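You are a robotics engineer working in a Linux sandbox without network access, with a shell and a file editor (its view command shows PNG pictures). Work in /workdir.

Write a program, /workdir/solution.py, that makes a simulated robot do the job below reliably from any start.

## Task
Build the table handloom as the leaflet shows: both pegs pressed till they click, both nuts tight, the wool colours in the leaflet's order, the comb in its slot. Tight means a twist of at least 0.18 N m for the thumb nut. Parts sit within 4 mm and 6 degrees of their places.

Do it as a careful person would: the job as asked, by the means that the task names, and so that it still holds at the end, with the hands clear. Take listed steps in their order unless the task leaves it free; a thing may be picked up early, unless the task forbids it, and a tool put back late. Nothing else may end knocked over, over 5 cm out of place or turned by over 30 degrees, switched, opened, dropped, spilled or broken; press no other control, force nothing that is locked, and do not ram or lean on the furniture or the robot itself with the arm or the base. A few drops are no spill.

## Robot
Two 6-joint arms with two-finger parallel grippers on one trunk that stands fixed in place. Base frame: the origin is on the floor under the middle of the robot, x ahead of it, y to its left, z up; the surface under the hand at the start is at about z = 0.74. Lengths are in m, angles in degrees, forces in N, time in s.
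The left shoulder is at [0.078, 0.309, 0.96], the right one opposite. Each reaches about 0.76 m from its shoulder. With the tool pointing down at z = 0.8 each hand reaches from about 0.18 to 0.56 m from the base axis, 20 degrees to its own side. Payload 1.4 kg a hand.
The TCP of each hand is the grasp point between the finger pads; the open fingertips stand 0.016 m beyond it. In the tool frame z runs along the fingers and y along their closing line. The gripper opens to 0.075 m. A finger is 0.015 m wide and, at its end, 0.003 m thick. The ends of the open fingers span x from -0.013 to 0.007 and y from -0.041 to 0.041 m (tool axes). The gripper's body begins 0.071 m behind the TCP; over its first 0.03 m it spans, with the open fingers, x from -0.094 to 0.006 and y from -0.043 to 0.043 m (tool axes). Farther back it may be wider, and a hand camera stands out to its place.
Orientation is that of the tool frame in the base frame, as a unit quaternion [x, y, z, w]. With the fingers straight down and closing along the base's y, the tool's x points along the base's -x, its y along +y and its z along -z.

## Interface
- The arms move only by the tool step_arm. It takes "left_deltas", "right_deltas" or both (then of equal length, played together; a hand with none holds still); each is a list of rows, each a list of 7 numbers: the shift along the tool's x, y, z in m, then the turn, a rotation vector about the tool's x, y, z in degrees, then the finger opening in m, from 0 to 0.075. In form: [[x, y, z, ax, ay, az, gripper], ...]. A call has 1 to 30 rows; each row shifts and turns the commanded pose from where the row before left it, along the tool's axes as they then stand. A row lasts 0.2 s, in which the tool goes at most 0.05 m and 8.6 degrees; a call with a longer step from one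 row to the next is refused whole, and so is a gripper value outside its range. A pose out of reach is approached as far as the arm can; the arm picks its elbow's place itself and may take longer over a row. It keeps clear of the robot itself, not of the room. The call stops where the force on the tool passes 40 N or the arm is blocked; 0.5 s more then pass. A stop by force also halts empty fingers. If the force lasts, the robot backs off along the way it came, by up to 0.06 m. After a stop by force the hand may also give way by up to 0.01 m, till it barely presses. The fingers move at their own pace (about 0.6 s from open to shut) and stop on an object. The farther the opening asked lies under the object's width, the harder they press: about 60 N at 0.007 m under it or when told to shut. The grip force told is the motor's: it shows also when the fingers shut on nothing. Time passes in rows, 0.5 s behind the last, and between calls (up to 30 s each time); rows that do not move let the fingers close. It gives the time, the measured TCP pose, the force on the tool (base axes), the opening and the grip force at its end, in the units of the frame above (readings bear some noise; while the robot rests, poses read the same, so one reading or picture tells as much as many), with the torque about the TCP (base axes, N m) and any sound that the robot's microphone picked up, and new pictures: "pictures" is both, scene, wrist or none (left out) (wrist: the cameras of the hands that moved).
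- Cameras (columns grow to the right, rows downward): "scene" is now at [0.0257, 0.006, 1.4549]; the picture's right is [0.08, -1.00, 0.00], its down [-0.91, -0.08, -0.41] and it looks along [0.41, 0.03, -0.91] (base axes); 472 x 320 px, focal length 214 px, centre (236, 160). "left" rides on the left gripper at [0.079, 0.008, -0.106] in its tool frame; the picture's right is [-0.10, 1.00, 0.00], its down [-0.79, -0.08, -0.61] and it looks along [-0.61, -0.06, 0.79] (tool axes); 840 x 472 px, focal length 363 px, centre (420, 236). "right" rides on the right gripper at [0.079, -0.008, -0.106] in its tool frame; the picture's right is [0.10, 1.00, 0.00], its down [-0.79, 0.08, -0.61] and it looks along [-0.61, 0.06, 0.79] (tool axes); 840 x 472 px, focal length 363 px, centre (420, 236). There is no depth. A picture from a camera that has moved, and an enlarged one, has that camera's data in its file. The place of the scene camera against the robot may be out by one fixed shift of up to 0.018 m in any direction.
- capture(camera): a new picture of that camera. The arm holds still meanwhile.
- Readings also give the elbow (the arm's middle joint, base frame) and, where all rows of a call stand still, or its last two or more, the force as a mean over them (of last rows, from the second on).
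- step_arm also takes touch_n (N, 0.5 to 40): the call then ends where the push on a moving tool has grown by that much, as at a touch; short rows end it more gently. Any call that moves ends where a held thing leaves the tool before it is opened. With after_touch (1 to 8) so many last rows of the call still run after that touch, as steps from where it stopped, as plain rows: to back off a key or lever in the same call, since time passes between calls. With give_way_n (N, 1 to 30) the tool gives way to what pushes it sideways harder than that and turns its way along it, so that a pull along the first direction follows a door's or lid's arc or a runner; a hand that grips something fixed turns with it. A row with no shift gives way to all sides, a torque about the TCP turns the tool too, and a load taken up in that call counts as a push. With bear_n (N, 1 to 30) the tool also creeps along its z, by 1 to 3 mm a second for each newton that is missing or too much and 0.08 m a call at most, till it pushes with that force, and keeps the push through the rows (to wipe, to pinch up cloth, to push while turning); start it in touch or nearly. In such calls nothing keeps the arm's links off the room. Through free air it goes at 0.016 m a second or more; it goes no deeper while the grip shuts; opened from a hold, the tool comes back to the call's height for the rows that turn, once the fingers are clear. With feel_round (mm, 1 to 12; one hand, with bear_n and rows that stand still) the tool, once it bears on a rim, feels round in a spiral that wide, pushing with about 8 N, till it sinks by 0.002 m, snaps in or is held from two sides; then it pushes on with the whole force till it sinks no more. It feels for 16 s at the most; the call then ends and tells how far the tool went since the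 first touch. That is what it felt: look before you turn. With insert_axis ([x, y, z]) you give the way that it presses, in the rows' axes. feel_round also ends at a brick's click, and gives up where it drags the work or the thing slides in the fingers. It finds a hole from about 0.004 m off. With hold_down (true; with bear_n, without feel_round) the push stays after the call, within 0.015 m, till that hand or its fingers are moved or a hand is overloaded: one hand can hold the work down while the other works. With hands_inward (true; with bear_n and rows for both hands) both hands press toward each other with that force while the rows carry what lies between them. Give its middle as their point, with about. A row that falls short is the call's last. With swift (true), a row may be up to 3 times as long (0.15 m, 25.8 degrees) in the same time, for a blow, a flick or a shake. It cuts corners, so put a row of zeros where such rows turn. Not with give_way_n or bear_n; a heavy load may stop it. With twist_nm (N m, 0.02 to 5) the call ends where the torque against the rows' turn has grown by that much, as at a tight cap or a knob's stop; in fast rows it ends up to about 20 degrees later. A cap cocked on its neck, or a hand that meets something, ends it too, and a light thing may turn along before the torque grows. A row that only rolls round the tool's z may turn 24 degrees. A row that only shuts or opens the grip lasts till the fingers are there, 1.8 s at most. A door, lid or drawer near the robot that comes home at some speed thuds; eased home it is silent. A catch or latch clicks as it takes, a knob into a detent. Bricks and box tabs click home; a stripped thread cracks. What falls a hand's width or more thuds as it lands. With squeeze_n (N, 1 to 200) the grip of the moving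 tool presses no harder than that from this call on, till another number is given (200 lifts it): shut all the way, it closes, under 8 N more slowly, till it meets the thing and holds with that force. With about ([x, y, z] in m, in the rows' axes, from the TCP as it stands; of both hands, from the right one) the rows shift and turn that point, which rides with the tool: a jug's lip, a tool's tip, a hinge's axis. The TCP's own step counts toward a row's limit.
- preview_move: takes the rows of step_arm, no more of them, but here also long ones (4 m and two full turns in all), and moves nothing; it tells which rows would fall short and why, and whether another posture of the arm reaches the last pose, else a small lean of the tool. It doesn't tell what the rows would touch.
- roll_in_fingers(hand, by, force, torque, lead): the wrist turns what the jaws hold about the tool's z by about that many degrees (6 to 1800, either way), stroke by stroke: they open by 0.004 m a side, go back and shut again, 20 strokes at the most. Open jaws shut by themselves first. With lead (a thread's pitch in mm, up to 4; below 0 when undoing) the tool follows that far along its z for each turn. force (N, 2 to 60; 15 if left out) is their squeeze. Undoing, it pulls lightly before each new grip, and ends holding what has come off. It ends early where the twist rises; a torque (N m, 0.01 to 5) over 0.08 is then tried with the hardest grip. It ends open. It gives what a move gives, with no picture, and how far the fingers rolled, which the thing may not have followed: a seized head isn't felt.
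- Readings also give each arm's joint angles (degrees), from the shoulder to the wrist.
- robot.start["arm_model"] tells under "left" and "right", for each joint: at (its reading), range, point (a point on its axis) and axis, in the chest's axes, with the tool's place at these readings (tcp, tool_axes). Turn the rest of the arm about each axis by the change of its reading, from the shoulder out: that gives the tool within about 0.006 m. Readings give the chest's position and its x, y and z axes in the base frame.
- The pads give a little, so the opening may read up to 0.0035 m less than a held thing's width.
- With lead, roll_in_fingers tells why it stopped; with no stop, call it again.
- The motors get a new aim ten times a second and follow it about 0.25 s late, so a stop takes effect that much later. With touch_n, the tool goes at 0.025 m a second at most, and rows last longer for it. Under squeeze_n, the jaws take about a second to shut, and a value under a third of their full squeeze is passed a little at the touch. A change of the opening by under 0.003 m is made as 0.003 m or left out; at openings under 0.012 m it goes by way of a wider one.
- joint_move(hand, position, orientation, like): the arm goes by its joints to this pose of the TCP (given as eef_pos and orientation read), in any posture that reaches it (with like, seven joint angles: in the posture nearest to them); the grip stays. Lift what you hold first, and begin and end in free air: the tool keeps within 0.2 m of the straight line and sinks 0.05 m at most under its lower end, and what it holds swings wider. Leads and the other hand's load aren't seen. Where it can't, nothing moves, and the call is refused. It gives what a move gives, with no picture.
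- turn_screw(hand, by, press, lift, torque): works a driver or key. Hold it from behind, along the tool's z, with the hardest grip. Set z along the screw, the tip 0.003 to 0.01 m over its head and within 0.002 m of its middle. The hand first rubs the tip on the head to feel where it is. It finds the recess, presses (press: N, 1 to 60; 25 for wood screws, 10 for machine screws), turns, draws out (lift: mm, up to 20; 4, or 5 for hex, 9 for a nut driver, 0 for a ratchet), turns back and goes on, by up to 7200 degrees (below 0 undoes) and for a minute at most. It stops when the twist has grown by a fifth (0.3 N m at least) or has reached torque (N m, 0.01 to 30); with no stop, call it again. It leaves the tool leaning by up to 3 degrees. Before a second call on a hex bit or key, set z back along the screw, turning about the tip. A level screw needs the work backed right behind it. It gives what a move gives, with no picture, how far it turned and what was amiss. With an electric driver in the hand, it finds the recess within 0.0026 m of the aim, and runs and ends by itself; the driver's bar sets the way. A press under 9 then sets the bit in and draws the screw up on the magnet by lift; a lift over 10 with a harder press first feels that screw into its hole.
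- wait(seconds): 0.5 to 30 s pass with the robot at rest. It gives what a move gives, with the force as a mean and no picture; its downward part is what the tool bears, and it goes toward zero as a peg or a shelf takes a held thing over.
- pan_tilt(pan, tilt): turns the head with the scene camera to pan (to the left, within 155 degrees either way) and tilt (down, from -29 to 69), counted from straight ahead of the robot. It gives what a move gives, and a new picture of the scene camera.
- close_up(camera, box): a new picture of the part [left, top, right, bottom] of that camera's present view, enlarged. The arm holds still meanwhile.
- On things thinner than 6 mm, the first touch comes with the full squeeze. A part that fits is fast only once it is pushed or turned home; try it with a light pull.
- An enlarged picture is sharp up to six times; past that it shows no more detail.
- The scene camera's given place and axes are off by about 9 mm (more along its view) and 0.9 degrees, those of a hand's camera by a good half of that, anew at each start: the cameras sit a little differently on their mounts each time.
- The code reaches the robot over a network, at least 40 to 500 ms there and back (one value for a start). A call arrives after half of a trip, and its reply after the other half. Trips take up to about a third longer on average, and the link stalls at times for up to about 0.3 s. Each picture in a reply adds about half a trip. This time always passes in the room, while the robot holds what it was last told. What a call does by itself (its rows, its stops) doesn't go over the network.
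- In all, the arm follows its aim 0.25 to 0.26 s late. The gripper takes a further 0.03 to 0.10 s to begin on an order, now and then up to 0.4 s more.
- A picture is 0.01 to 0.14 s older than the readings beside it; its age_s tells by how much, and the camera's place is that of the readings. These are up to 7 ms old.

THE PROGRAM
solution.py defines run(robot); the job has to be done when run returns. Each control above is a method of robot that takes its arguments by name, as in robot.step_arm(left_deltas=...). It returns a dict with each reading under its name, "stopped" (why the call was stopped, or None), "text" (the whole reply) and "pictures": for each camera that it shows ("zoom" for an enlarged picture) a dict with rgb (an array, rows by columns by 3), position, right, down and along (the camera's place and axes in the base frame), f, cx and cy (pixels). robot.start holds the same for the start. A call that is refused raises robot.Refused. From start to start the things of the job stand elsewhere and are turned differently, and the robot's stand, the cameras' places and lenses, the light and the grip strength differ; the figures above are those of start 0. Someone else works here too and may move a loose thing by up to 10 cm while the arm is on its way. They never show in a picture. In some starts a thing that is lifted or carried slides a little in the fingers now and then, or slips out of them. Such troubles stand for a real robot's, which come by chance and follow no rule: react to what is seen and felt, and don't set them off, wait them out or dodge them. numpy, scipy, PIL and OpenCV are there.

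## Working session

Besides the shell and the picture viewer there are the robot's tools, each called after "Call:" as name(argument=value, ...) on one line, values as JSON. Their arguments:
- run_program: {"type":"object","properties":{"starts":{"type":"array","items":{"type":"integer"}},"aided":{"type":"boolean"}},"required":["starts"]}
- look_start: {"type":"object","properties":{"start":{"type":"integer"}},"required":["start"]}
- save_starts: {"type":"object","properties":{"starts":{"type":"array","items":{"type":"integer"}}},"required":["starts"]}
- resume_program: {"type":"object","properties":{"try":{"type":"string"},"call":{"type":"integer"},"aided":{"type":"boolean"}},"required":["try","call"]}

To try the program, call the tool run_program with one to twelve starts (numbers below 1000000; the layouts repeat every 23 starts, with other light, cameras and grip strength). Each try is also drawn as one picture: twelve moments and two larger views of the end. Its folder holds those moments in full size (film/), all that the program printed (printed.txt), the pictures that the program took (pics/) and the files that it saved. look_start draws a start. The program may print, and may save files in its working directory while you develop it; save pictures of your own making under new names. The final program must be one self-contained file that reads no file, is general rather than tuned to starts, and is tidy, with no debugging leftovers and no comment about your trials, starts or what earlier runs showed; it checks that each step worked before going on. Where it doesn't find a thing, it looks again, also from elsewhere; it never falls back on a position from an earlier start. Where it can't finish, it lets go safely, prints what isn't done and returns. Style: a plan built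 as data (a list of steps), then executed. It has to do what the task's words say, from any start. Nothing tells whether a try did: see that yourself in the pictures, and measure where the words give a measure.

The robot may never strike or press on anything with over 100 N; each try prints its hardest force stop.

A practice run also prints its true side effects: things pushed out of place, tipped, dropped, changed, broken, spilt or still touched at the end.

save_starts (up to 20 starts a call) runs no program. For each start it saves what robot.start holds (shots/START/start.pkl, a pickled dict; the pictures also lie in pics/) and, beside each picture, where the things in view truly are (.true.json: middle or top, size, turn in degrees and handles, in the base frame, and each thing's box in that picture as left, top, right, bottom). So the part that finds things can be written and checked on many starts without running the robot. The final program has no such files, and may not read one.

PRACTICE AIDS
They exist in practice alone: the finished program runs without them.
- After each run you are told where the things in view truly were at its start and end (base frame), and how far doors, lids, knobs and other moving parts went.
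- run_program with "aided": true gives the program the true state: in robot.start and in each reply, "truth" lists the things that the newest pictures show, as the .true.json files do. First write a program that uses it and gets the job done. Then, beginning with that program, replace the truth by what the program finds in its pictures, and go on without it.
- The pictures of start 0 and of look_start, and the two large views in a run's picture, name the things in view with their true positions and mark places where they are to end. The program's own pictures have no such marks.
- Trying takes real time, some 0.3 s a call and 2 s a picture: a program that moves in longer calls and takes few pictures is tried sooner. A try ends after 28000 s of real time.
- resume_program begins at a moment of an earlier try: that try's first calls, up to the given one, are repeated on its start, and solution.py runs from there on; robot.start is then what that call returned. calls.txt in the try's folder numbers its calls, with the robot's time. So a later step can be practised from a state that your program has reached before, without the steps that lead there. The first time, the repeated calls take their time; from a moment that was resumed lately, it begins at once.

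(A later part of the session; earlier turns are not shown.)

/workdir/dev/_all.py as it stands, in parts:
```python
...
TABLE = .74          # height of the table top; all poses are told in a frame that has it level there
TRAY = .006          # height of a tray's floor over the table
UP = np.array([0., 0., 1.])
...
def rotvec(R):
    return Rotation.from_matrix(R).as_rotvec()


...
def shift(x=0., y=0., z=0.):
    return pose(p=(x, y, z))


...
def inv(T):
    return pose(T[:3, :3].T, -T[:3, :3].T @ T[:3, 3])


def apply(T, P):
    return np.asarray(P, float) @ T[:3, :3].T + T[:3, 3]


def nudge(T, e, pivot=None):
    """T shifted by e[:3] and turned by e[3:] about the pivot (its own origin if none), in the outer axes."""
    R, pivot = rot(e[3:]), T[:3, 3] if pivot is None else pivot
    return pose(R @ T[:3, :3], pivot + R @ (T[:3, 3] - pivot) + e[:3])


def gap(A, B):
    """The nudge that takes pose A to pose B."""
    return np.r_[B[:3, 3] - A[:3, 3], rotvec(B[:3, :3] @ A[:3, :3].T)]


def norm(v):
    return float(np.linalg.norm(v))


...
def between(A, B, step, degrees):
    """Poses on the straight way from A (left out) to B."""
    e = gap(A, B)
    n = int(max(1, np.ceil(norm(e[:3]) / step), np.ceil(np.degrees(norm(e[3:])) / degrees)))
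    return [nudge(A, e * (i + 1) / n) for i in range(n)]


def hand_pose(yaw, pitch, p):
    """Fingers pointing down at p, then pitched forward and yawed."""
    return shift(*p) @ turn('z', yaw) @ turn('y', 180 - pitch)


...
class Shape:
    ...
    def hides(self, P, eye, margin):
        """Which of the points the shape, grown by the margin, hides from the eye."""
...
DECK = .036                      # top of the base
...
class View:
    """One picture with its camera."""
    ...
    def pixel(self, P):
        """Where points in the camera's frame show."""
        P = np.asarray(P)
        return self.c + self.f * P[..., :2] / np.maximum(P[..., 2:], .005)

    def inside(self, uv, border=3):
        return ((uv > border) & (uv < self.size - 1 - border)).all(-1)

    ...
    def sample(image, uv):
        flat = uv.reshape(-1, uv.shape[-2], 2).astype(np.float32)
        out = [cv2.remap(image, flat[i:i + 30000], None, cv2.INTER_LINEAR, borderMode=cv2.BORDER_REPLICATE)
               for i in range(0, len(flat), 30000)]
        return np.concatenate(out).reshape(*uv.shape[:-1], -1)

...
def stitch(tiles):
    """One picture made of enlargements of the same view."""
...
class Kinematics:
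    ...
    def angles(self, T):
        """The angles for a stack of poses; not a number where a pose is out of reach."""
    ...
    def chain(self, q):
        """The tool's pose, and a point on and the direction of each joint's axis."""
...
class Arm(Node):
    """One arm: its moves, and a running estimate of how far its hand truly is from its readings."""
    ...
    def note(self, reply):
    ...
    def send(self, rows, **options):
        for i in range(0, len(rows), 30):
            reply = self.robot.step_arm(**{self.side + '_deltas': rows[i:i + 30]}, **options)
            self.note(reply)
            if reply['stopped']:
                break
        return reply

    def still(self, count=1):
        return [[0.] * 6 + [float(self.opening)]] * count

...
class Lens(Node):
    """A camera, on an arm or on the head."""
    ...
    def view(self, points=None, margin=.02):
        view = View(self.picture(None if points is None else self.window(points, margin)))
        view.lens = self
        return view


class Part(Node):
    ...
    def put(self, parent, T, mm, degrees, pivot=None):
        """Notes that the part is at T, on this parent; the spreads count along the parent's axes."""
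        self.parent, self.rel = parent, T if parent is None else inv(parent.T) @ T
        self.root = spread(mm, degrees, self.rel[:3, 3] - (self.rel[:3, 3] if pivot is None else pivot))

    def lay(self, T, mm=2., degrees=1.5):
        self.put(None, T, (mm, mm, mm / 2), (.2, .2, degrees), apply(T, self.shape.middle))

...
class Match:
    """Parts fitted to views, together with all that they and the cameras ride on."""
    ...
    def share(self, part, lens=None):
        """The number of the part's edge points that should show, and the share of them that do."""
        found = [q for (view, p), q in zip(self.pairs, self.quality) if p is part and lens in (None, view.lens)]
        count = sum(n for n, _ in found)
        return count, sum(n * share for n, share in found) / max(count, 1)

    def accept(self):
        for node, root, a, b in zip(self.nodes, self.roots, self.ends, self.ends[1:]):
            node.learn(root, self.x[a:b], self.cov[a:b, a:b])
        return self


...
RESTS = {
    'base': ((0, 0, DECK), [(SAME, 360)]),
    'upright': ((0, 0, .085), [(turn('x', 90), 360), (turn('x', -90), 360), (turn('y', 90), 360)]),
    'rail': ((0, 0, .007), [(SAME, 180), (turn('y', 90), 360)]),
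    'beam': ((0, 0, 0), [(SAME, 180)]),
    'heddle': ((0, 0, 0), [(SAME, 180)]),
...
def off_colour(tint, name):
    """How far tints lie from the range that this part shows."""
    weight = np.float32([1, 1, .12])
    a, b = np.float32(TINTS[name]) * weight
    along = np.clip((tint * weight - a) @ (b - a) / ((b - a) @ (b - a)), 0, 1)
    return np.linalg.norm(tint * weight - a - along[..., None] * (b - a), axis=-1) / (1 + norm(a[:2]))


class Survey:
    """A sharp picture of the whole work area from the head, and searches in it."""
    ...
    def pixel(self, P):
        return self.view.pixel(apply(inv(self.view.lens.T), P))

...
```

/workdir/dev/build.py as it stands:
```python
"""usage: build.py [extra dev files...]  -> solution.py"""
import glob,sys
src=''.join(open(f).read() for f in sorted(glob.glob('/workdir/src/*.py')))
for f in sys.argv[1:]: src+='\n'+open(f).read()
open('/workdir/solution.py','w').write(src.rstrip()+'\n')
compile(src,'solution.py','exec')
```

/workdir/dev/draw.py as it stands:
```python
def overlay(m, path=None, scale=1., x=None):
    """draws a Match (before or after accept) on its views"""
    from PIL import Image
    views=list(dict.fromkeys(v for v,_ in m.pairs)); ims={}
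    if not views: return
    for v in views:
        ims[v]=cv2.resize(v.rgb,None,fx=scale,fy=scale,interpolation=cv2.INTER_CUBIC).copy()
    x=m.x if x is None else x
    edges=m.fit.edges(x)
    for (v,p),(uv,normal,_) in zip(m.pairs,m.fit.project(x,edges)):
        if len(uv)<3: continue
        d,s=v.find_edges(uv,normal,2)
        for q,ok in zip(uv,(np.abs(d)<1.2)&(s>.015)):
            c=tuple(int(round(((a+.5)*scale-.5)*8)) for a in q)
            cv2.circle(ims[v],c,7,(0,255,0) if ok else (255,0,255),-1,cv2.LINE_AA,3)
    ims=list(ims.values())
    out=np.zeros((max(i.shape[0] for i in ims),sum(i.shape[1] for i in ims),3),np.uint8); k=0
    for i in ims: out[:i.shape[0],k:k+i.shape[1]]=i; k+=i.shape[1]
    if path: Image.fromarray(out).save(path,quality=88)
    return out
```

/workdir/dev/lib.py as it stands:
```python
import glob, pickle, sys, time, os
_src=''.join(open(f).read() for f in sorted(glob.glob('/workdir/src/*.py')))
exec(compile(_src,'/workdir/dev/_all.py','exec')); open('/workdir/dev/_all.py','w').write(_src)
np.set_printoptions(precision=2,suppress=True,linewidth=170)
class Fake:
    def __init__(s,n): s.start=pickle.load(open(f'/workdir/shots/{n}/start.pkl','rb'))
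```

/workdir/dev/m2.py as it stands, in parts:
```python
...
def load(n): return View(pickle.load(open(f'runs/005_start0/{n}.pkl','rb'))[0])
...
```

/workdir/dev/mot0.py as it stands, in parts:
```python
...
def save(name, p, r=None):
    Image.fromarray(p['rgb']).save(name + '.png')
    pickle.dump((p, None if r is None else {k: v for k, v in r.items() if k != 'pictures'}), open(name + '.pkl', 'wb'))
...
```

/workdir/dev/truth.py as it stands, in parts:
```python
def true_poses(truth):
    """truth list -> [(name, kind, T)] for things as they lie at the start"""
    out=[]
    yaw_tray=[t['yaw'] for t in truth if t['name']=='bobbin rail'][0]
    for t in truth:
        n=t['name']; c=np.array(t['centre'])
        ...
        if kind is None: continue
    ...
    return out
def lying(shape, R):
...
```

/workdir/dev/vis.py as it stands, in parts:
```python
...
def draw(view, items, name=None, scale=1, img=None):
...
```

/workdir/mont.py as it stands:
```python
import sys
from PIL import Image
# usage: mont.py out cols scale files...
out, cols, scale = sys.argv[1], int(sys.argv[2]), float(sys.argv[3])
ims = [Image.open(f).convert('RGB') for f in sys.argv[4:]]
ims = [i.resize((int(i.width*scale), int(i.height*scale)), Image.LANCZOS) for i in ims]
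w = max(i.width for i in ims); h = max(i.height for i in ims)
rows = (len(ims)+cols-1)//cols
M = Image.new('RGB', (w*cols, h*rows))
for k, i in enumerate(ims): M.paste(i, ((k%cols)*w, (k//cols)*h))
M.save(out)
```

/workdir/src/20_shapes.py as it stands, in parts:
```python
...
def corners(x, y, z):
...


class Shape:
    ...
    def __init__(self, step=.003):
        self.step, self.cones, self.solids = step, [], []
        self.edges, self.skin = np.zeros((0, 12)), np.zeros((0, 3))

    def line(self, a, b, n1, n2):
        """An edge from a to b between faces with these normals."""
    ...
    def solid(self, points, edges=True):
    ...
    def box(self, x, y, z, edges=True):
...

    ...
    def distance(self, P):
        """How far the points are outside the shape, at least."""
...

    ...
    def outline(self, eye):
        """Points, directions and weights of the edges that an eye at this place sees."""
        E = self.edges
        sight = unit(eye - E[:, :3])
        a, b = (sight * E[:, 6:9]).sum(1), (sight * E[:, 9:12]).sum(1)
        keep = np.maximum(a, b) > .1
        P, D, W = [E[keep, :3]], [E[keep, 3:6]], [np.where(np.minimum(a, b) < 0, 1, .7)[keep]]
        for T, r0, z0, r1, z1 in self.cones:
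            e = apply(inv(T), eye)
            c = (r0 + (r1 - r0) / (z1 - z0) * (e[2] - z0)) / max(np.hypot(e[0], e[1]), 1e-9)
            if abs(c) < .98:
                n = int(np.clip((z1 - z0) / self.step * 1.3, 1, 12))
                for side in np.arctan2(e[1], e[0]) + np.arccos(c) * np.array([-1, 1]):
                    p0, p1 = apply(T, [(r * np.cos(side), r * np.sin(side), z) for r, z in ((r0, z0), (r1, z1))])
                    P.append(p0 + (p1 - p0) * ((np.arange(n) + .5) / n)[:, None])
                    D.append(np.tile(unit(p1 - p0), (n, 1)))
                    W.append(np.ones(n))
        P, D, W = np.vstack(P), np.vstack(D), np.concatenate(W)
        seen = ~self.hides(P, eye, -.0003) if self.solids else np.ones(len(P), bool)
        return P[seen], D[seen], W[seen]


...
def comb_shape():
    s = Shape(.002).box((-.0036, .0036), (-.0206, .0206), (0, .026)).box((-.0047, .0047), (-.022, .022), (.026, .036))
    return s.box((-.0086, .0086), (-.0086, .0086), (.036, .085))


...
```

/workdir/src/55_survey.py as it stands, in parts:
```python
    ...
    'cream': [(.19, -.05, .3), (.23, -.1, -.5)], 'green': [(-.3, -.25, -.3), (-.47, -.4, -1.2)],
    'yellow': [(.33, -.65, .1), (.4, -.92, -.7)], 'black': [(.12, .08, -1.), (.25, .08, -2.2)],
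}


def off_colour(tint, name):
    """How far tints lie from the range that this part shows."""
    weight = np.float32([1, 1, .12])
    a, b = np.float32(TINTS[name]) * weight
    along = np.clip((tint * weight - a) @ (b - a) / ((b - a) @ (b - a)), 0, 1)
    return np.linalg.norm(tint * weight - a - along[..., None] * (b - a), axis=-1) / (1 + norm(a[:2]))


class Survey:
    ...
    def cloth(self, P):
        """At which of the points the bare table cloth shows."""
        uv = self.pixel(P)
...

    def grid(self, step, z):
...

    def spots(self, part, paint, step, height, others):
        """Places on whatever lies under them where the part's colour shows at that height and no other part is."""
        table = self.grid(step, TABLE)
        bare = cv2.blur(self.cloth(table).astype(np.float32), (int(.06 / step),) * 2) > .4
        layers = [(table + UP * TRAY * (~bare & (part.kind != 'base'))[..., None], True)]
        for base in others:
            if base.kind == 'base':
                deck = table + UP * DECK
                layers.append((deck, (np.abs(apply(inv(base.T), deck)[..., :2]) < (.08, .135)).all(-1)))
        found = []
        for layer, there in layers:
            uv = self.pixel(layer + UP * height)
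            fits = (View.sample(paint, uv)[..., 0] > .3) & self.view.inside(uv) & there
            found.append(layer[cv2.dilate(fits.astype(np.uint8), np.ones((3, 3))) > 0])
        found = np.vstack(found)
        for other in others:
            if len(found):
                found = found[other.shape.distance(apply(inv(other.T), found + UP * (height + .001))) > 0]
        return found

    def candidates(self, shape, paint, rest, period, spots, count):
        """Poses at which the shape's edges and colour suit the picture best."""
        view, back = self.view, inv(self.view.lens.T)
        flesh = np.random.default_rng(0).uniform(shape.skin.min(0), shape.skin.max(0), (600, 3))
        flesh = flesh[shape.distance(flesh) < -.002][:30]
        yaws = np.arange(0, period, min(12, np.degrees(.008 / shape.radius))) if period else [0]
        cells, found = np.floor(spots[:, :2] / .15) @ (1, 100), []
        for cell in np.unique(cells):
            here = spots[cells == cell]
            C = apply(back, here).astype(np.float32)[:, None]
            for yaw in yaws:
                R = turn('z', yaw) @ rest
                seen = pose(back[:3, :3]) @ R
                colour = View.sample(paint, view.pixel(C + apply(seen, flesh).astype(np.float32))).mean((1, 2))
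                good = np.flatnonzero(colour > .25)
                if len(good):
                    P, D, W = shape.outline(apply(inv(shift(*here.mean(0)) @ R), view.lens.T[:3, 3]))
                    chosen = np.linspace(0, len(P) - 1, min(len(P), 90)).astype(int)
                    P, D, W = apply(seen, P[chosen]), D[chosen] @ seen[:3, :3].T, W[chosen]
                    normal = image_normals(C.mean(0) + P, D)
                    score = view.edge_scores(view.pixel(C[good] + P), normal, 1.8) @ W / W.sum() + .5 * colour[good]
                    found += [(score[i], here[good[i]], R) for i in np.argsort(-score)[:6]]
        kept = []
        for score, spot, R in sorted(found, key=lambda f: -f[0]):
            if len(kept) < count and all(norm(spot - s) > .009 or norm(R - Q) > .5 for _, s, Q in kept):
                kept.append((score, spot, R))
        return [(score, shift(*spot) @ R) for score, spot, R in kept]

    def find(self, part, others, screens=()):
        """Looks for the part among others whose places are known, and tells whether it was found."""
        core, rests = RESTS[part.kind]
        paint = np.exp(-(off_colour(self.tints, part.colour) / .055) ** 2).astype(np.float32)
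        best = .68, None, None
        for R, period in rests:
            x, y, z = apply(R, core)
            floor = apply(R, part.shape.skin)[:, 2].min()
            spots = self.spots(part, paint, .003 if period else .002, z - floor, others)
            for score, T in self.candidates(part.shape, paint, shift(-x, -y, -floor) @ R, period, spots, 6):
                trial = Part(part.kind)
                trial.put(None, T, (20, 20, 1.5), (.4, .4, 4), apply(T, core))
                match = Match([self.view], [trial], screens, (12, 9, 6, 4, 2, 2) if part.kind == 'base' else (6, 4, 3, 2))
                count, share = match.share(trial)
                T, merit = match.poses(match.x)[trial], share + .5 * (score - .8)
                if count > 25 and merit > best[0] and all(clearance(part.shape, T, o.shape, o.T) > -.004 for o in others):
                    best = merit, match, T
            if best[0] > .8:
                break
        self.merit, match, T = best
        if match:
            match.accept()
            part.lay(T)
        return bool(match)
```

View /workdir/v/a.png

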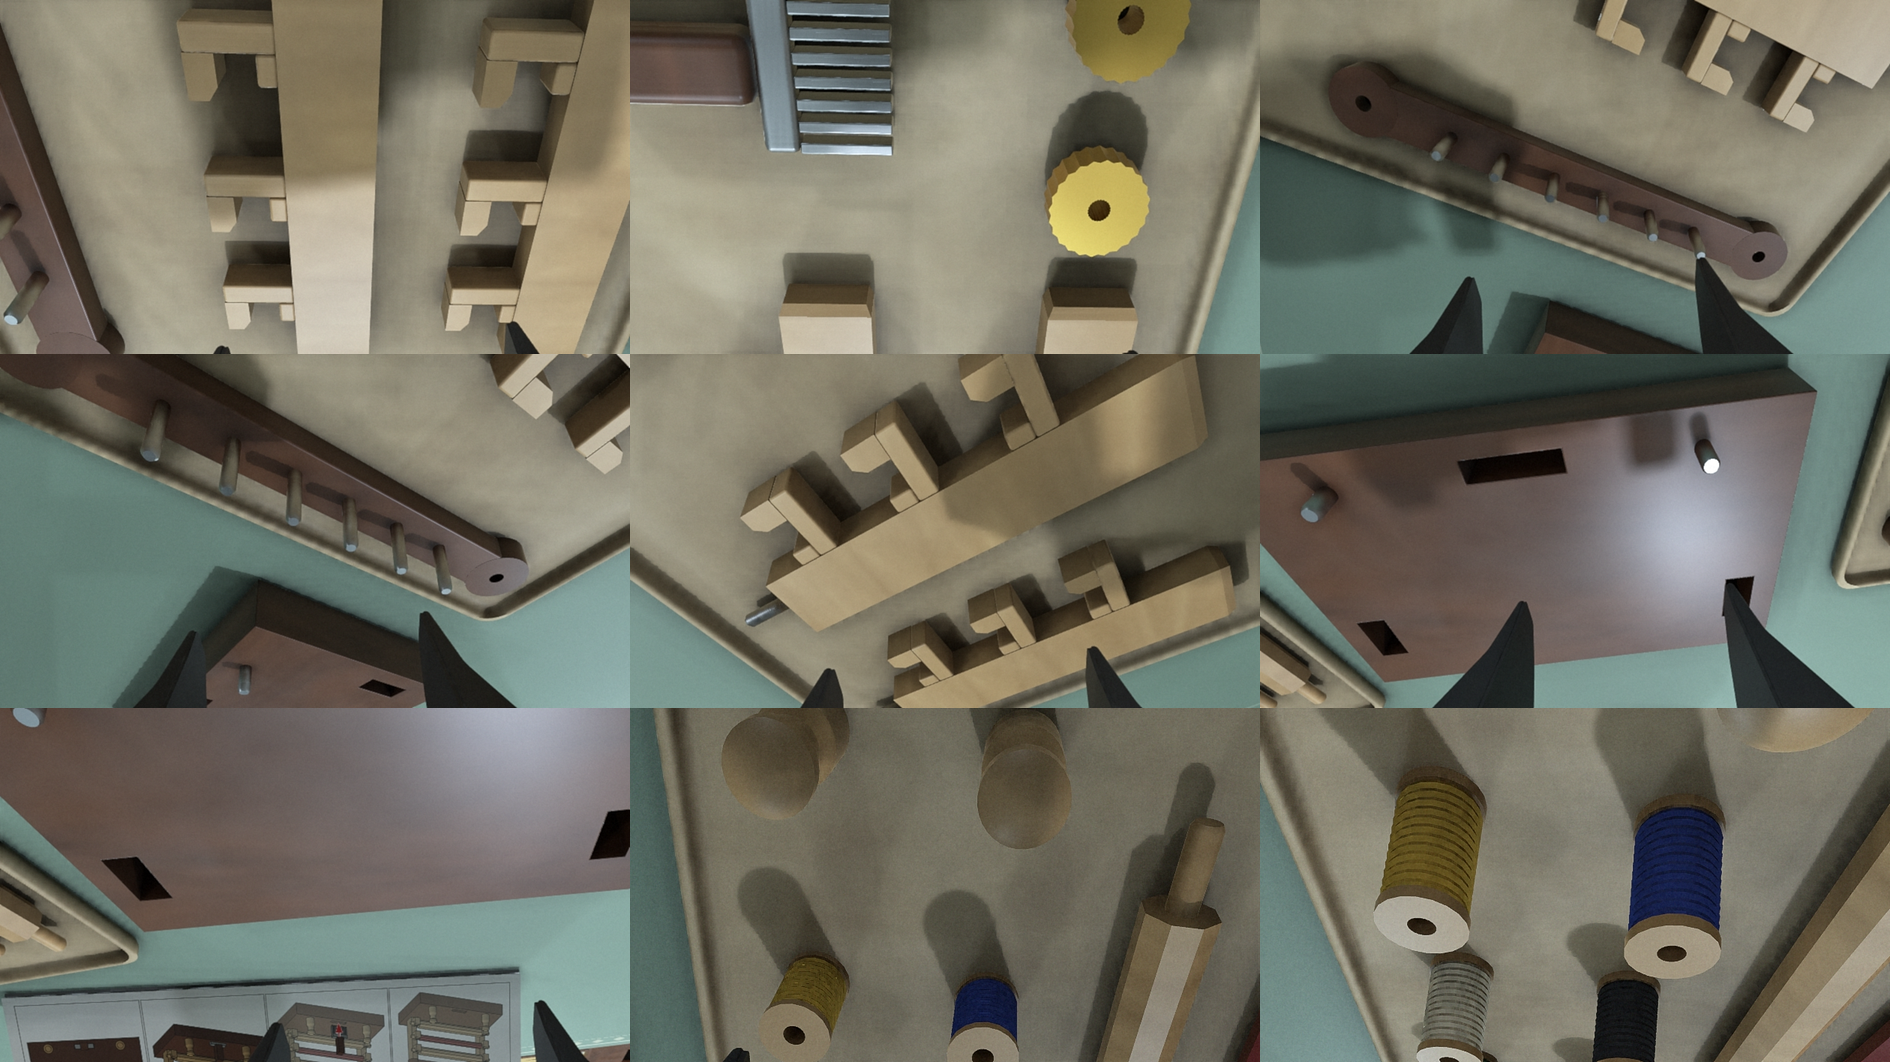

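```bash
cd /workdir; python - <<'E'
s=open('/workdir/src/20_shapes.py').read()
s=s.replace("""        keep = np.maximum(a, b) > .1
""","""        sharp = (E[:, 6:9] * E[:, 9:12]).sum(1)
        keep = np.where((sharp < .6) | (sharp > .999), np.maximum(a, b) > .1, a * b < 0)
""")
s=s.replace("""    return s.box((-.0086, .0086), (-.0086, .0086), (.036, .085))
""","""    wide, flat = (-.009, .009), (-.0072, .0072)
    return s.solid(corners(wide, flat, (.036, .0832)) + corners(flat, wide, (.036, .0832)) + corners(flat, flat, (.085,)))
""")
open('/workdir/src/20_shapes.py','w').write(s)
s=open('/workdir/src/55_survey.py').read()
s=s.replace("""    def candidates(self, shape, paint, rest, period, spots, count):""","""    def candidates(self, part, paint, rest, period, spots, count):""")
s=s.replace("""        view, back = self.view, inv(self.view.lens.T)
        flesh = np.random.default_rng(0).uniform(shape.skin.min(0), shape.skin.max(0), (600, 3))
        flesh = flesh[shape.distance(flesh) < -.002][:30]
""","""        view, back, shape = self.view, inv(self.view.lens.T), part.shape
        low, high = PAINTED.get(part.kind, (-1, 1))
        flesh = np.random.default_rng(0).uniform(shape.skin.min(0), shape.skin.max(0), (600, 3))
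        flesh = flesh[(shape.distance(flesh) < -.002) & (flesh[:, 2] > low) & (flesh[:, 2] < high)][:30]
""").replace("self.candidates(part.shape, paint","self.candidates(part, paint")
s=s.replace("(.25, .08, -2.2)],\n}\n","(.3, .08, -2.5)],\n}\nPAINTED = {'comb': (.04, .085), 'bobbin': (0, .018)}   # the heights between which a part shows its colour\n")
s=s.replace("/ (1 + norm(a[:2]))","/ (1 + norm(a[:2]) + 4 * max(0, -b[2] - .15))")
open('/workdir/src/55_survey.py','w').write(s)
E
export OMP_NUM_THREADS=1; python dev/tsurvey.py 0 2 3 4 & python dev/tsurvey.py 6 7 8 10 > /tmp/o; wait; cat /tmp/o
```

```text
0 23.0s 18 [1.12 1.   1.06 0.95 1.07 1.1  1.   0.98 0.93 0.87 0.92 0.91 0.89 0.75 1.22 1.22 1.05 0.99]
   mean [13.64 -2.07 -0.08] max dev [4.35 3.   0.35] res [1.36 0.78 0.27] tilt 0.2
2 21.5s 18 [1.09 0.98 0.94 1.03 0.99 1.06 1.01 0.99 0.95 0.89 0.89 0.95 0.94 0.79 1.21 1.19 1.03 0.91]
   mean [-4.85  4.51 -0.05] max dev [3.51 2.46 0.37] res [0.99 0.61 0.25] tilt 0.2
3 21.3s 18 [0.98 0.98 1.07 0.96 1.   1.06 1.03 0.91 0.98 0.81 0.82 0.88 0.87 0.79 1.21 1.21 1.   0.96]
   mean [ 2.6   3.8  -0.04] max dev [4.51 3.41 0.28] res [1.55 1.07 0.29] tilt 0.2
4 24.1s 17 [1.13 0.9  1.01 0.96 1.04 1.08 0.97 0.93 0.87 0.81 0.91 0.88 0.85 0.68 1.22 1.21 1.01 0.98]
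   mean [11.44 -8.82 -0.06] max dev [1.6  3.56 0.37] res [1.24 0.8  0.26] tilt 0.1
6 23.8s 17 [1.11 1.06 0.95 0.9  0.98 1.01 0.92 0.96 0.98 0.93 0.9  0.89 0.87 0.68 0.97 0.81 1.05 1.03]
   mean [ 3.16 -0.69 -0.04] max dev [39.83  4.88  0.2 ] res [26.62  3.37  0.22] tilt 90.1
7 27.6s 17 [1.1  0.83 1.05 0.94 1.04 1.01 0.99 0.96 0.86 0.73 0.81 0.85 0.77 0.74 1.22 1.21 0.99 0.68]
   mean [14.08 15.23 -0.03] max dev [4.72 3.67 0.43] res [1.1  0.92 0.43] tilt 0.1
8 28.2s 16 [1.1  0.77 1.   0.98 0.96 1.05 1.   0.97 0.7  0.68 0.93 0.87 0.8  0.68 1.19 1.18 1.07 0.96]
   mean [16.27 -9.92 -0.09] max dev [14.94 83.88  0.3 ] res [14.88 82.48  0.17] tilt 0.1
10 23.4s 18 [1.11 0.91 0.93 1.05 1.02 1.08 1.04 0.98 0.92 0.73 0.85 0.95 0.91 0.81 1.21 1.21 1.04 0.99]
   mean [ 9.05  2.58 -0.04] max dev [2.56 3.43 0.28] res [0.75 0.61 0.2 ] tilt 0.1
```

```bash
cd /workdir; cat > dev/t.py <<'E'
exec(open('/workdir/dev/lib.py').read()); exec(open('/workdir/dev/truth.py').read()); exec(open('/workdir/dev/draw.py').read())
from PIL import Image
for n in map(int,sys.argv[1:]):
    d=pickle.load(open(f'runs/009_start{n}/survey.pkl','rb'))
    lens=Lens(None,'scene',d['full'])
    S=Survey(lens,stitch(d['tiles']))
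    parts=[]
    for name,kind,T in true_poses(d['truth']):
        p=Part(kind,name); p.lay(T,1,.7); parts.append(p)
    t=time.time(); T0=lens.T
    m=Match([S.view],parts).accept()
    print(n,'%.1fs'%(time.time()-t),gap(T0,lens.T)*[1e3,1e3,1e3,57,57,57],np.array([m.share(p)[1] for p in parts]))
    im=overlay(m,None,4)
    for k,kind in enumerate(('heddle','comb')):
        c=(S.pixel([p for p in parts if p.kind==kind][0].middle)*4).astype(int); w,h=((260,480),(260,200))[k]
        Image.fromarray(im[max(0,c[1]-h):c[1]+h,c[0]-w:c[0]+w]).save(f'v/o{n}_{k}.png')
E
python dev/t.py 8 4; python mont.py v/a.png 4 .9 v/o8_0.png v/o4_0.png v/o8_1.png v/o4_1.png
```

```text
8 0.6s [-13.83  -0.77  -2.28   0.55  -0.08  -0.06] [0.97 0.69 0.79 0.72 0.91 0.9  0.94 0.84 0.91 0.96 0.8  0.94 0.93 0.79 0.97 1.  ]
4 0.6s [ -9.82   4.71 -11.46   0.25  -0.56   0.02] [0.95 0.74 0.69 0.77 0.87 0.88 0.95 0.84 0.88 0.9  0.95 0.96 0.91 0.7  0.97 1.  ]
```

View /workdir/v/a.png

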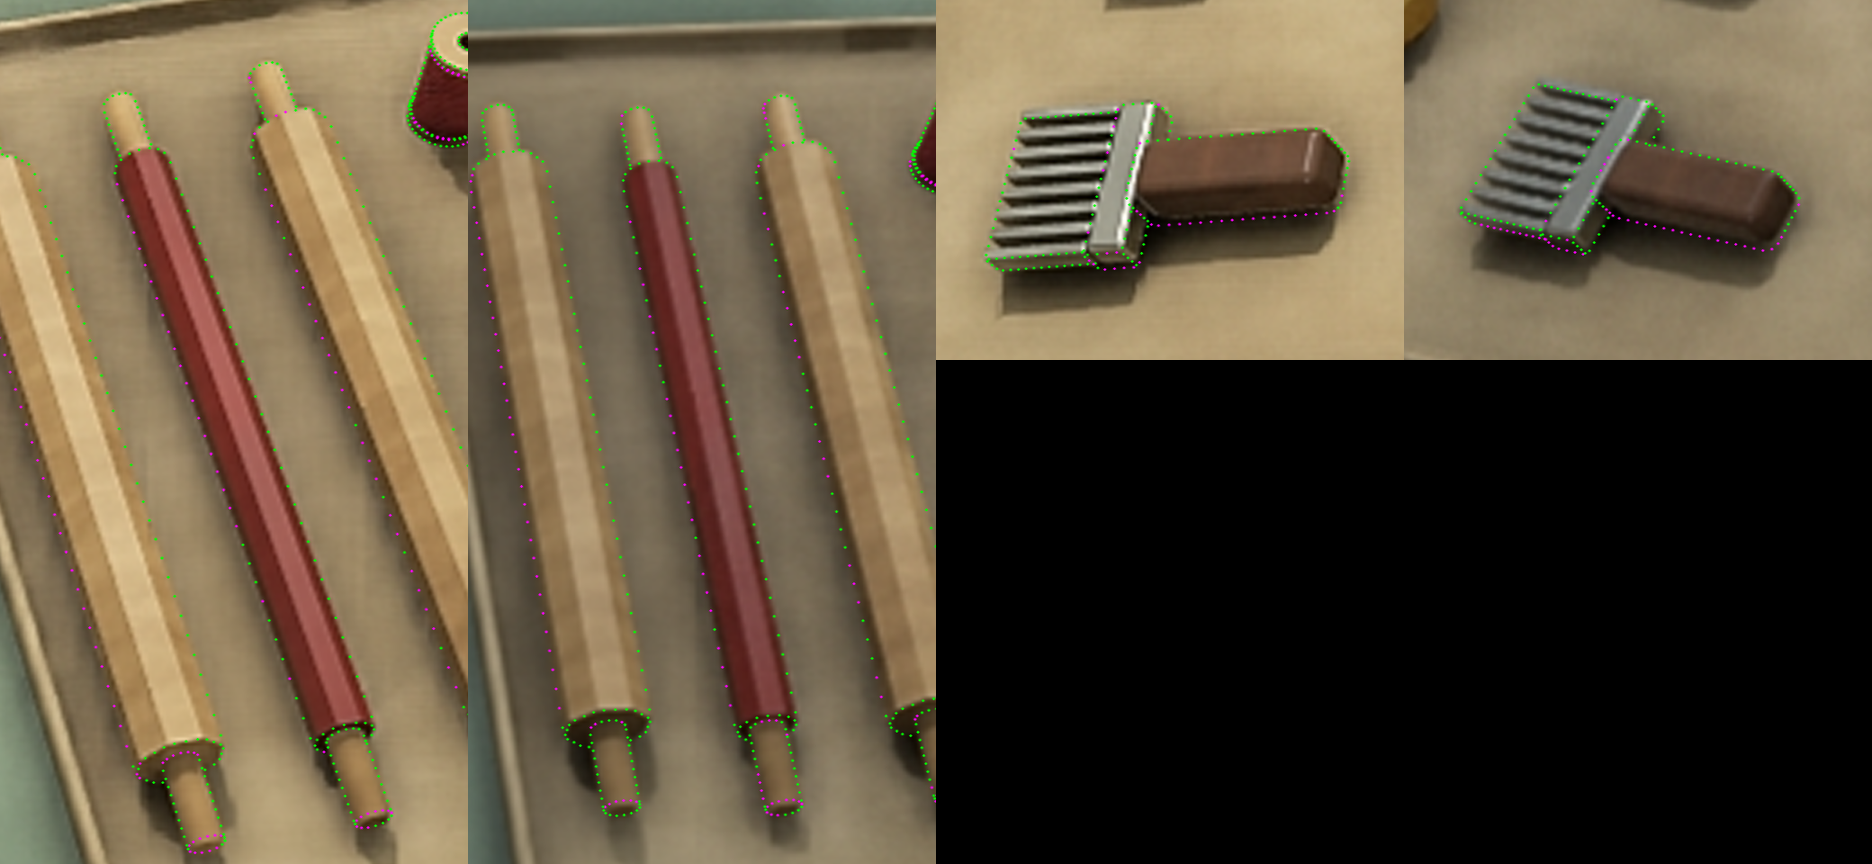

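```bash
cd /workdir; python - <<'E'
s=open('/workdir/src/20_shapes.py').read()
s=s.replace("""        sharp = (E[:, 6:9] * E[:, 9:12]).sum(1)
        keep = np.where((sharp < .6) | (sharp > .999), np.maximum(a, b) > .1, a * b < 0)
""","""        keep = np.where(np.arange(len(E)) < self.sharp, np.maximum(a, b) > .1, a * b < 0)
""")
s=s.replace("""        self.edges, self.skin = np.zeros((0, 12)), np.zeros((0, 3))
""","""        self.edges, self.skin = np.zeros((0, 12)), np.zeros((0, 3))
        self.sharp = np.inf   # the edges from this one on are rounded, and show only as outlines
""")
s=s.replace("""    wide, flat = (-.009, .009), (-.0072, .0072)
""","""    s.sharp, wide, flat = len(s.edges), (-.009, .009), (-.007, .007)
""")
open('/workdir/src/20_shapes.py','w').write(s)
s=open('/workdir/src/55_survey.py').read()
s=s.replace("best = .68, None, None","best = .6, None, None").replace("share + .5 * (score - .8)","share + .5 * (score - .8) - .1 * (R is not rests[0][0])").replace("if best[0] > .8:","if best[0] > .75:")
open('/workdir/src/55_survey.py','w').write(s)
E
export OMP_NUM_THREADS=1; python dev/tsurvey.py 4 6 & python dev/tsurvey.py 7 8 > /tmp/o; wait; cat /tmp/o
```

```text
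4 21.7s 17 [1.13 0.91 1.01 0.96 1.06 1.07 0.97 0.93 0.94 0.93 0.91 0.87 0.86 0.6  1.22 1.21 1.01 0.99]
   mean [11.78 -8.31 -0.04] max dev [1.36 3.41 0.4 ] res [1.24 0.81 0.28] tilt 0.1
6 22.7s 17 [1.11 1.09 0.96 0.91 0.98 1.01 0.92 0.95 1.03 1.01 0.92 0.93 0.93 0.6  0.97 0.68 1.05 1.03]
   mean [ 2.53 -0.51 -0.03] max dev [40.05  4.98  0.16] res [26.68  3.48  0.17] tilt 0.1
7 21.8s 17 [1.1  0.82 1.05 0.94 1.04 1.01 0.99 0.96 0.87 0.84 0.81 0.86 0.77 0.77 1.22 1.21 0.99 0.6 ]
   mean [13.97 15.34 -0.02] max dev [4.36 3.49 0.42] res [1.14 0.93 0.43] tilt 0.1
8 20.6s 17 [1.1  0.92 1.   0.96 0.95 1.05 1.01 0.94 0.85 0.8  0.94 0.85 0.8  0.6  1.18 1.18 1.05 0.98]
   mean [15.4  -3.87 -0.03] max dev [1.5  2.88 0.31] res [0.98 0.61 0.3 ] tilt 0.1
```

```bash
cd /workdir; cat > dev/t.py <<'E'
exec(open('/workdir/dev/lib.py').read()); exec(open('/workdir/dev/truth.py').read()); exec(open('/workdir/dev/draw.py').read())
for n in map(int,sys.argv[1:]):
    d=pickle.load(open(f'runs/009_start{n}/survey.pkl','rb'))
    lens=Lens(None,'scene',d['full'])
    S=Survey(lens,stitch(d['tiles']))
    parts=[]
    for name,kind,T in true_poses(d['truth']):
        p=Part(kind); p.lay(T,1,.7); parts.append(p)
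    m=Match([S.view],parts).accept()
    part=[p for p in parts if p.kind=='comb'][0]; others=[p for p in parts if p is not part]
    core,rests=RESTS['comb']; R,period=rests[0]
    paint = np.exp(-(off_colour(S.tints, part.colour) / .055) ** 2).astype(np.float32)
    x, y, z = apply(R, core); floor = apply(R, part.shape.skin)[:, 2].min()
    spots=S.spots(part,paint,.003,z-floor,others); print(len(spots), apply(part.T,core)*1e3)
    for sc,T in S.candidates(part,paint,shift(-x,-y,-floor)@R,period,spots,6):
        t=Part('comb'); t.put(None,T,(20,20,1.5),(.4,.4,4),apply(T,core)); mm=Match([S.view],[t],(),(6,4,3,2))
        print('%.2f'%sc,mm.share(t),apply(T,core)*1e3,T[:3,2])
E
python dev/t.py 8 4
```

```text
6307 [370.   408.04 755.03]
0.76 (179, 0.44692737430167595) [537.  -6. 785.] [1. 0. 0.]
0.76 (180, 0.39444444444444443) [483. 210. 785.] [0.94 0.33 0.  ]
0.74 (204, 0.3382352941176471) [567.  12. 785.] [0.94 0.33 0.  ]
0.74 (205, 0.5317073170731708) [522.   3. 785.] [0.94 0.33 0.  ]
0.73 (180, 0.34444444444444444) [546.  -9. 785.] [ 1.   -0.03  0.  ]
0.73 (205, 0.45365853658536587) [531.   6. 785.] [0.94 0.33 0.  ]
6521 [361.65 397.86 754.92]
0.75 (180, 0.38333333333333336) [516. 150. 785.] [0.94 0.33 0.  ]
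0.72 (181, 0.30939226519337015) [540. -72. 785.] [1. 0. 0.]
0.70 (180, 0.4) [516. 141. 785.] [0.99 0.17 0.  ]
0.68 (205, 0.5024390243902439) [504. 132. 785.] [1. 0. 0.]
0.68 (204, 0.3431372549019608) [549. 141. 785.] [1. 0. 0.]
0.67 (181, 0.39226519337016574) [537. -81. 785.] [ 0.98 -0.2   0.  ]
```

```bash
cd /workdir; python - <<'E'
s=open('/workdir/src/55_survey.py').read()
i=s.index('    def spots(self'); j=s.index('    def candidates')
s=s[:i]+'''    def spots(self, part, paint, step, height, others, deck):
        """Places on the table and trays, or on a deck, where the part's colour shows at that height."""
        layer = self.grid(step, TABLE + (DECK if deck else 0))
        if not deck and part.kind != 'base':
            layer[cv2.blur(self.cloth(layer).astype(np.float32), (int(.06 / step),) * 2) < .4] += UP * TRAY
        uv = self.pixel(layer + UP * height)
        fits = (View.sample(paint, uv)[..., 0] > .3) & self.view.inside(uv)
        found = layer[cv2.dilate(fits.astype(np.uint8), np.ones((3, 3))) > 0]
        if deck:
            found = found[(np.abs(apply(inv(deck.T), found)[:, :2]) < (.08, .135)).all(1)]
        for other in others:
            back = inv(other.T)
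            found = found[~other.shape.hides(apply(back, found + UP * (height + .001)), (back @ self.view.lens.T)[:3, 3], 0)]
        return found

'''+s[j:]
s=s.replace("""        for R, period in rests:
""","""        decks = [None] + [other for other in others if other.kind == 'base']
        for nth, (deck, (R, period)) in enumerate(itertools.product(decks, rests)):
""").replace("z - floor, others)","z - floor, others, deck)").replace("(R is not rests[0][0])","(nth > 0)")
open('/workdir/src/55_survey.py','w').write(s)
E
export OMP_NUM_THREADS=1; python dev/tsurvey.py 4 6 & python dev/tsurvey.py 7 8 > /tmp/o; wait; cat /tmp/o
```

```text
4 19.5s 17 [1.13 0.91 1.01 0.96 1.06 1.07 0.97 0.93 0.94 0.93 0.93 0.87 0.86 0.6  1.22 1.21 1.01 1.  ]
   mean [11.78 -8.31 -0.04] max dev [1.36 3.41 0.4 ] res [1.24 0.81 0.28] tilt 0.1
6 19.2s 18 [1.11 1.09 0.96 0.91 0.98 1.01 0.92 0.95 1.03 1.01 0.92 0.93 0.9  0.7  1.   0.68 1.06 1.03]
   mean [ 1.96 -0.17 -0.04] max dev [40.85  4.66  0.18] res [33.25  4.52  0.18] tilt 0.1
7 18.4s 17 [1.1  0.82 1.06 0.94 1.04 1.01 0.99 0.96 0.87 0.84 0.81 0.86 0.77 0.77 1.22 1.21 0.99 0.6 ]
   mean [13.97 15.34 -0.02] max dev [4.36 3.49 0.42] res [1.14 0.93 0.43] tilt 0.1
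8 16.2s 18 [1.1  0.92 1.   0.96 0.95 1.05 1.01 0.95 0.85 0.8  0.94 0.85 0.8  0.79 1.19 1.19 1.05 0.98]
   mean [15.42 -3.58 -0.05] max dev [2.54 3.12 0.37] res [1.07 0.57 0.3 ] tilt 0.1
```

```bash
cd /workdir; cat > dev/p2.py <<'E'
import pickle
def run(robot):
    a=Arm(robot,'right'); a.opening=.075
    T0=hand_pose(30,30,(.42,-.08,.93))
    cmd=a.read.copy(); log=[]
    def go(poses,tag,still=0,**o):
        nonlocal cmd
        rows=[]
        for T in poses:
            for U in between(cmd,T,.035,7):
                D=inv(cmd)@U; rows.append([float(v) for v in (*D[:3,3],*np.degrees(rotvec(D[:3,:3])),.075)]); cmd=U
        r=a.send(rows+a.still(still),**o); log.append((tag,cmd.copy(),a.read.copy(),a.force.copy(),r['clock']))
    go([T0],'start')
    a.note(robot.wait(seconds=2)); log.append(('wait',cmd.copy(),a.read.copy(),a.force.copy(),0))
    rng=np.random.default_rng(1)
    for ax in (0,1,2):
        for k in list(range(1,8))+list(range(6,-1,-1)):
            go([nudge(T0,np.eye(6)[ax]*.001*k)],'ramp%d'%ax)
    for i in range(12):
        go([nudge(T0,np.r_[rng.normal(0,.0015,3),0,0,0])],'rand')
    for i in range(12):
        T=nudge(T0,np.r_[rng.normal(0,.0015,3),0,0,0]); q=a.kin.angles(T)
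        go([a.kin.chain(q+np.radians([.5,.5,-.7,1,1,1])*s)[0] for s in (1.3,-1,.75,-.5,.3,-.15,0)],'dither')
    for i in range(12):
        T=nudge(T0,np.r_[rng.normal(0,.0015,3),0,0,0]); q=a.kin.angles(T)
        go([a.kin.chain(q+np.radians([1,1,-1.2,2,2,2])*s)[0] for s in (1,1,.6,.3,.1,0)],'oneway')
    pickle.dump(log,open('log.pkl','wb'))
E
python dev/build.py dev/p2.py
```

```text
(no output)
```

Call:
run_program(starts=[0], aided=true)

```text
start 0: the program ran to its end; ended at 104 s after 80 calls; force stops 0; side effects: none; picture: runs/010_start0/film.png
truly, at the start (base frame, m): loom base middle [0.548, 0.055, 0.767], turned -99.0 degrees; warp beam middle [0.501, -0.165, 0.757], turned -1.0 degrees; red heddle rod middle [0.501, -0.212, 0.754], turned -1.0 degrees; warp beam middle [0.5, -0.258, 0.757], turned -1.0 degrees; loom upright middle [0.547, 0.465, 0.754], turned -93.0 degrees; loom upright middle [0.537, 0.377, 0.754], turned -93.0 degrees; bobbin rail middle [0.489, 0.286, 0.766], turned -7.0 degrees; red wool bobbin middle [0.604, -0.314, 0.764], turned -91.0 degrees; blue wool bobbin middle [0.444, -0.311, 0.764], turned -91.0 degrees; cream wool bobbin middle [0.523, -0.373, 0.764], turned -91.0 degrees; green wool bobbin middle [0.603, -0.374, 0.764], turned -91.0 degrees; yellow wool bobbin middle [0.443, -0.372, 0.764], turned -91.0 degrees; black wool bobbin middle [0.524, -0.312, 0.764], turned -91.0 degrees; small beating comb middle [0.371, 0.392, 0.755], turned 173.0 degrees; warping peg middle [0.364, -0.31, 0.77], turned -91.0 degrees; thumb nut middle [0.369, 0.496, 0.755], turned -97.0 degrees
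truly, at the end (base frame, m): loom base middle [0.548, 0.055, 0.767], turned -99.0 degrees; warp beam middle [0.501, -0.165, 0.757], turned -1.0 degrees; red heddle rod middle [0.501, -0.212, 0.754], turned -1.0 degrees; warp beam middle [0.5, -0.258, 0.757], turned -1.0 degrees; loom upright middle [0.547, 0.465, 0.754], turned -93.0 degrees; loom upright middle [0.537, 0.377, 0.754], turned -93.0 degrees; bobbin rail middle [0.489, 0.286, 0.766], turned -7.0 degrees; blue wool bobbin middle [0.444, -0.311, 0.764], turned -91.0 degrees; cream wool bobbin middle [0.523, -0.373, 0.764], turned -91.0 degrees; yellow wool bobbin middle [0.443, -0.372, 0.764], turned -91.0 degrees; black wool bobbin middle [0.524, -0.312, 0.764], turned -91.0 degrees; small beating comb middle [0.371, 0.392, 0.755], turned 173.0 degrees; warping peg middle [0.364, -0.31, 0.77], turned -91.0 degrees; thumb nut middle [0.369, 0.496, 0.755], turned -97.0 degrees; warping peg middle [0.363, -0.37, 0.77], turned -91.0 degrees; thumb nut middle [0.418, 0.49, 0.755], turned -97.0 degrees
```

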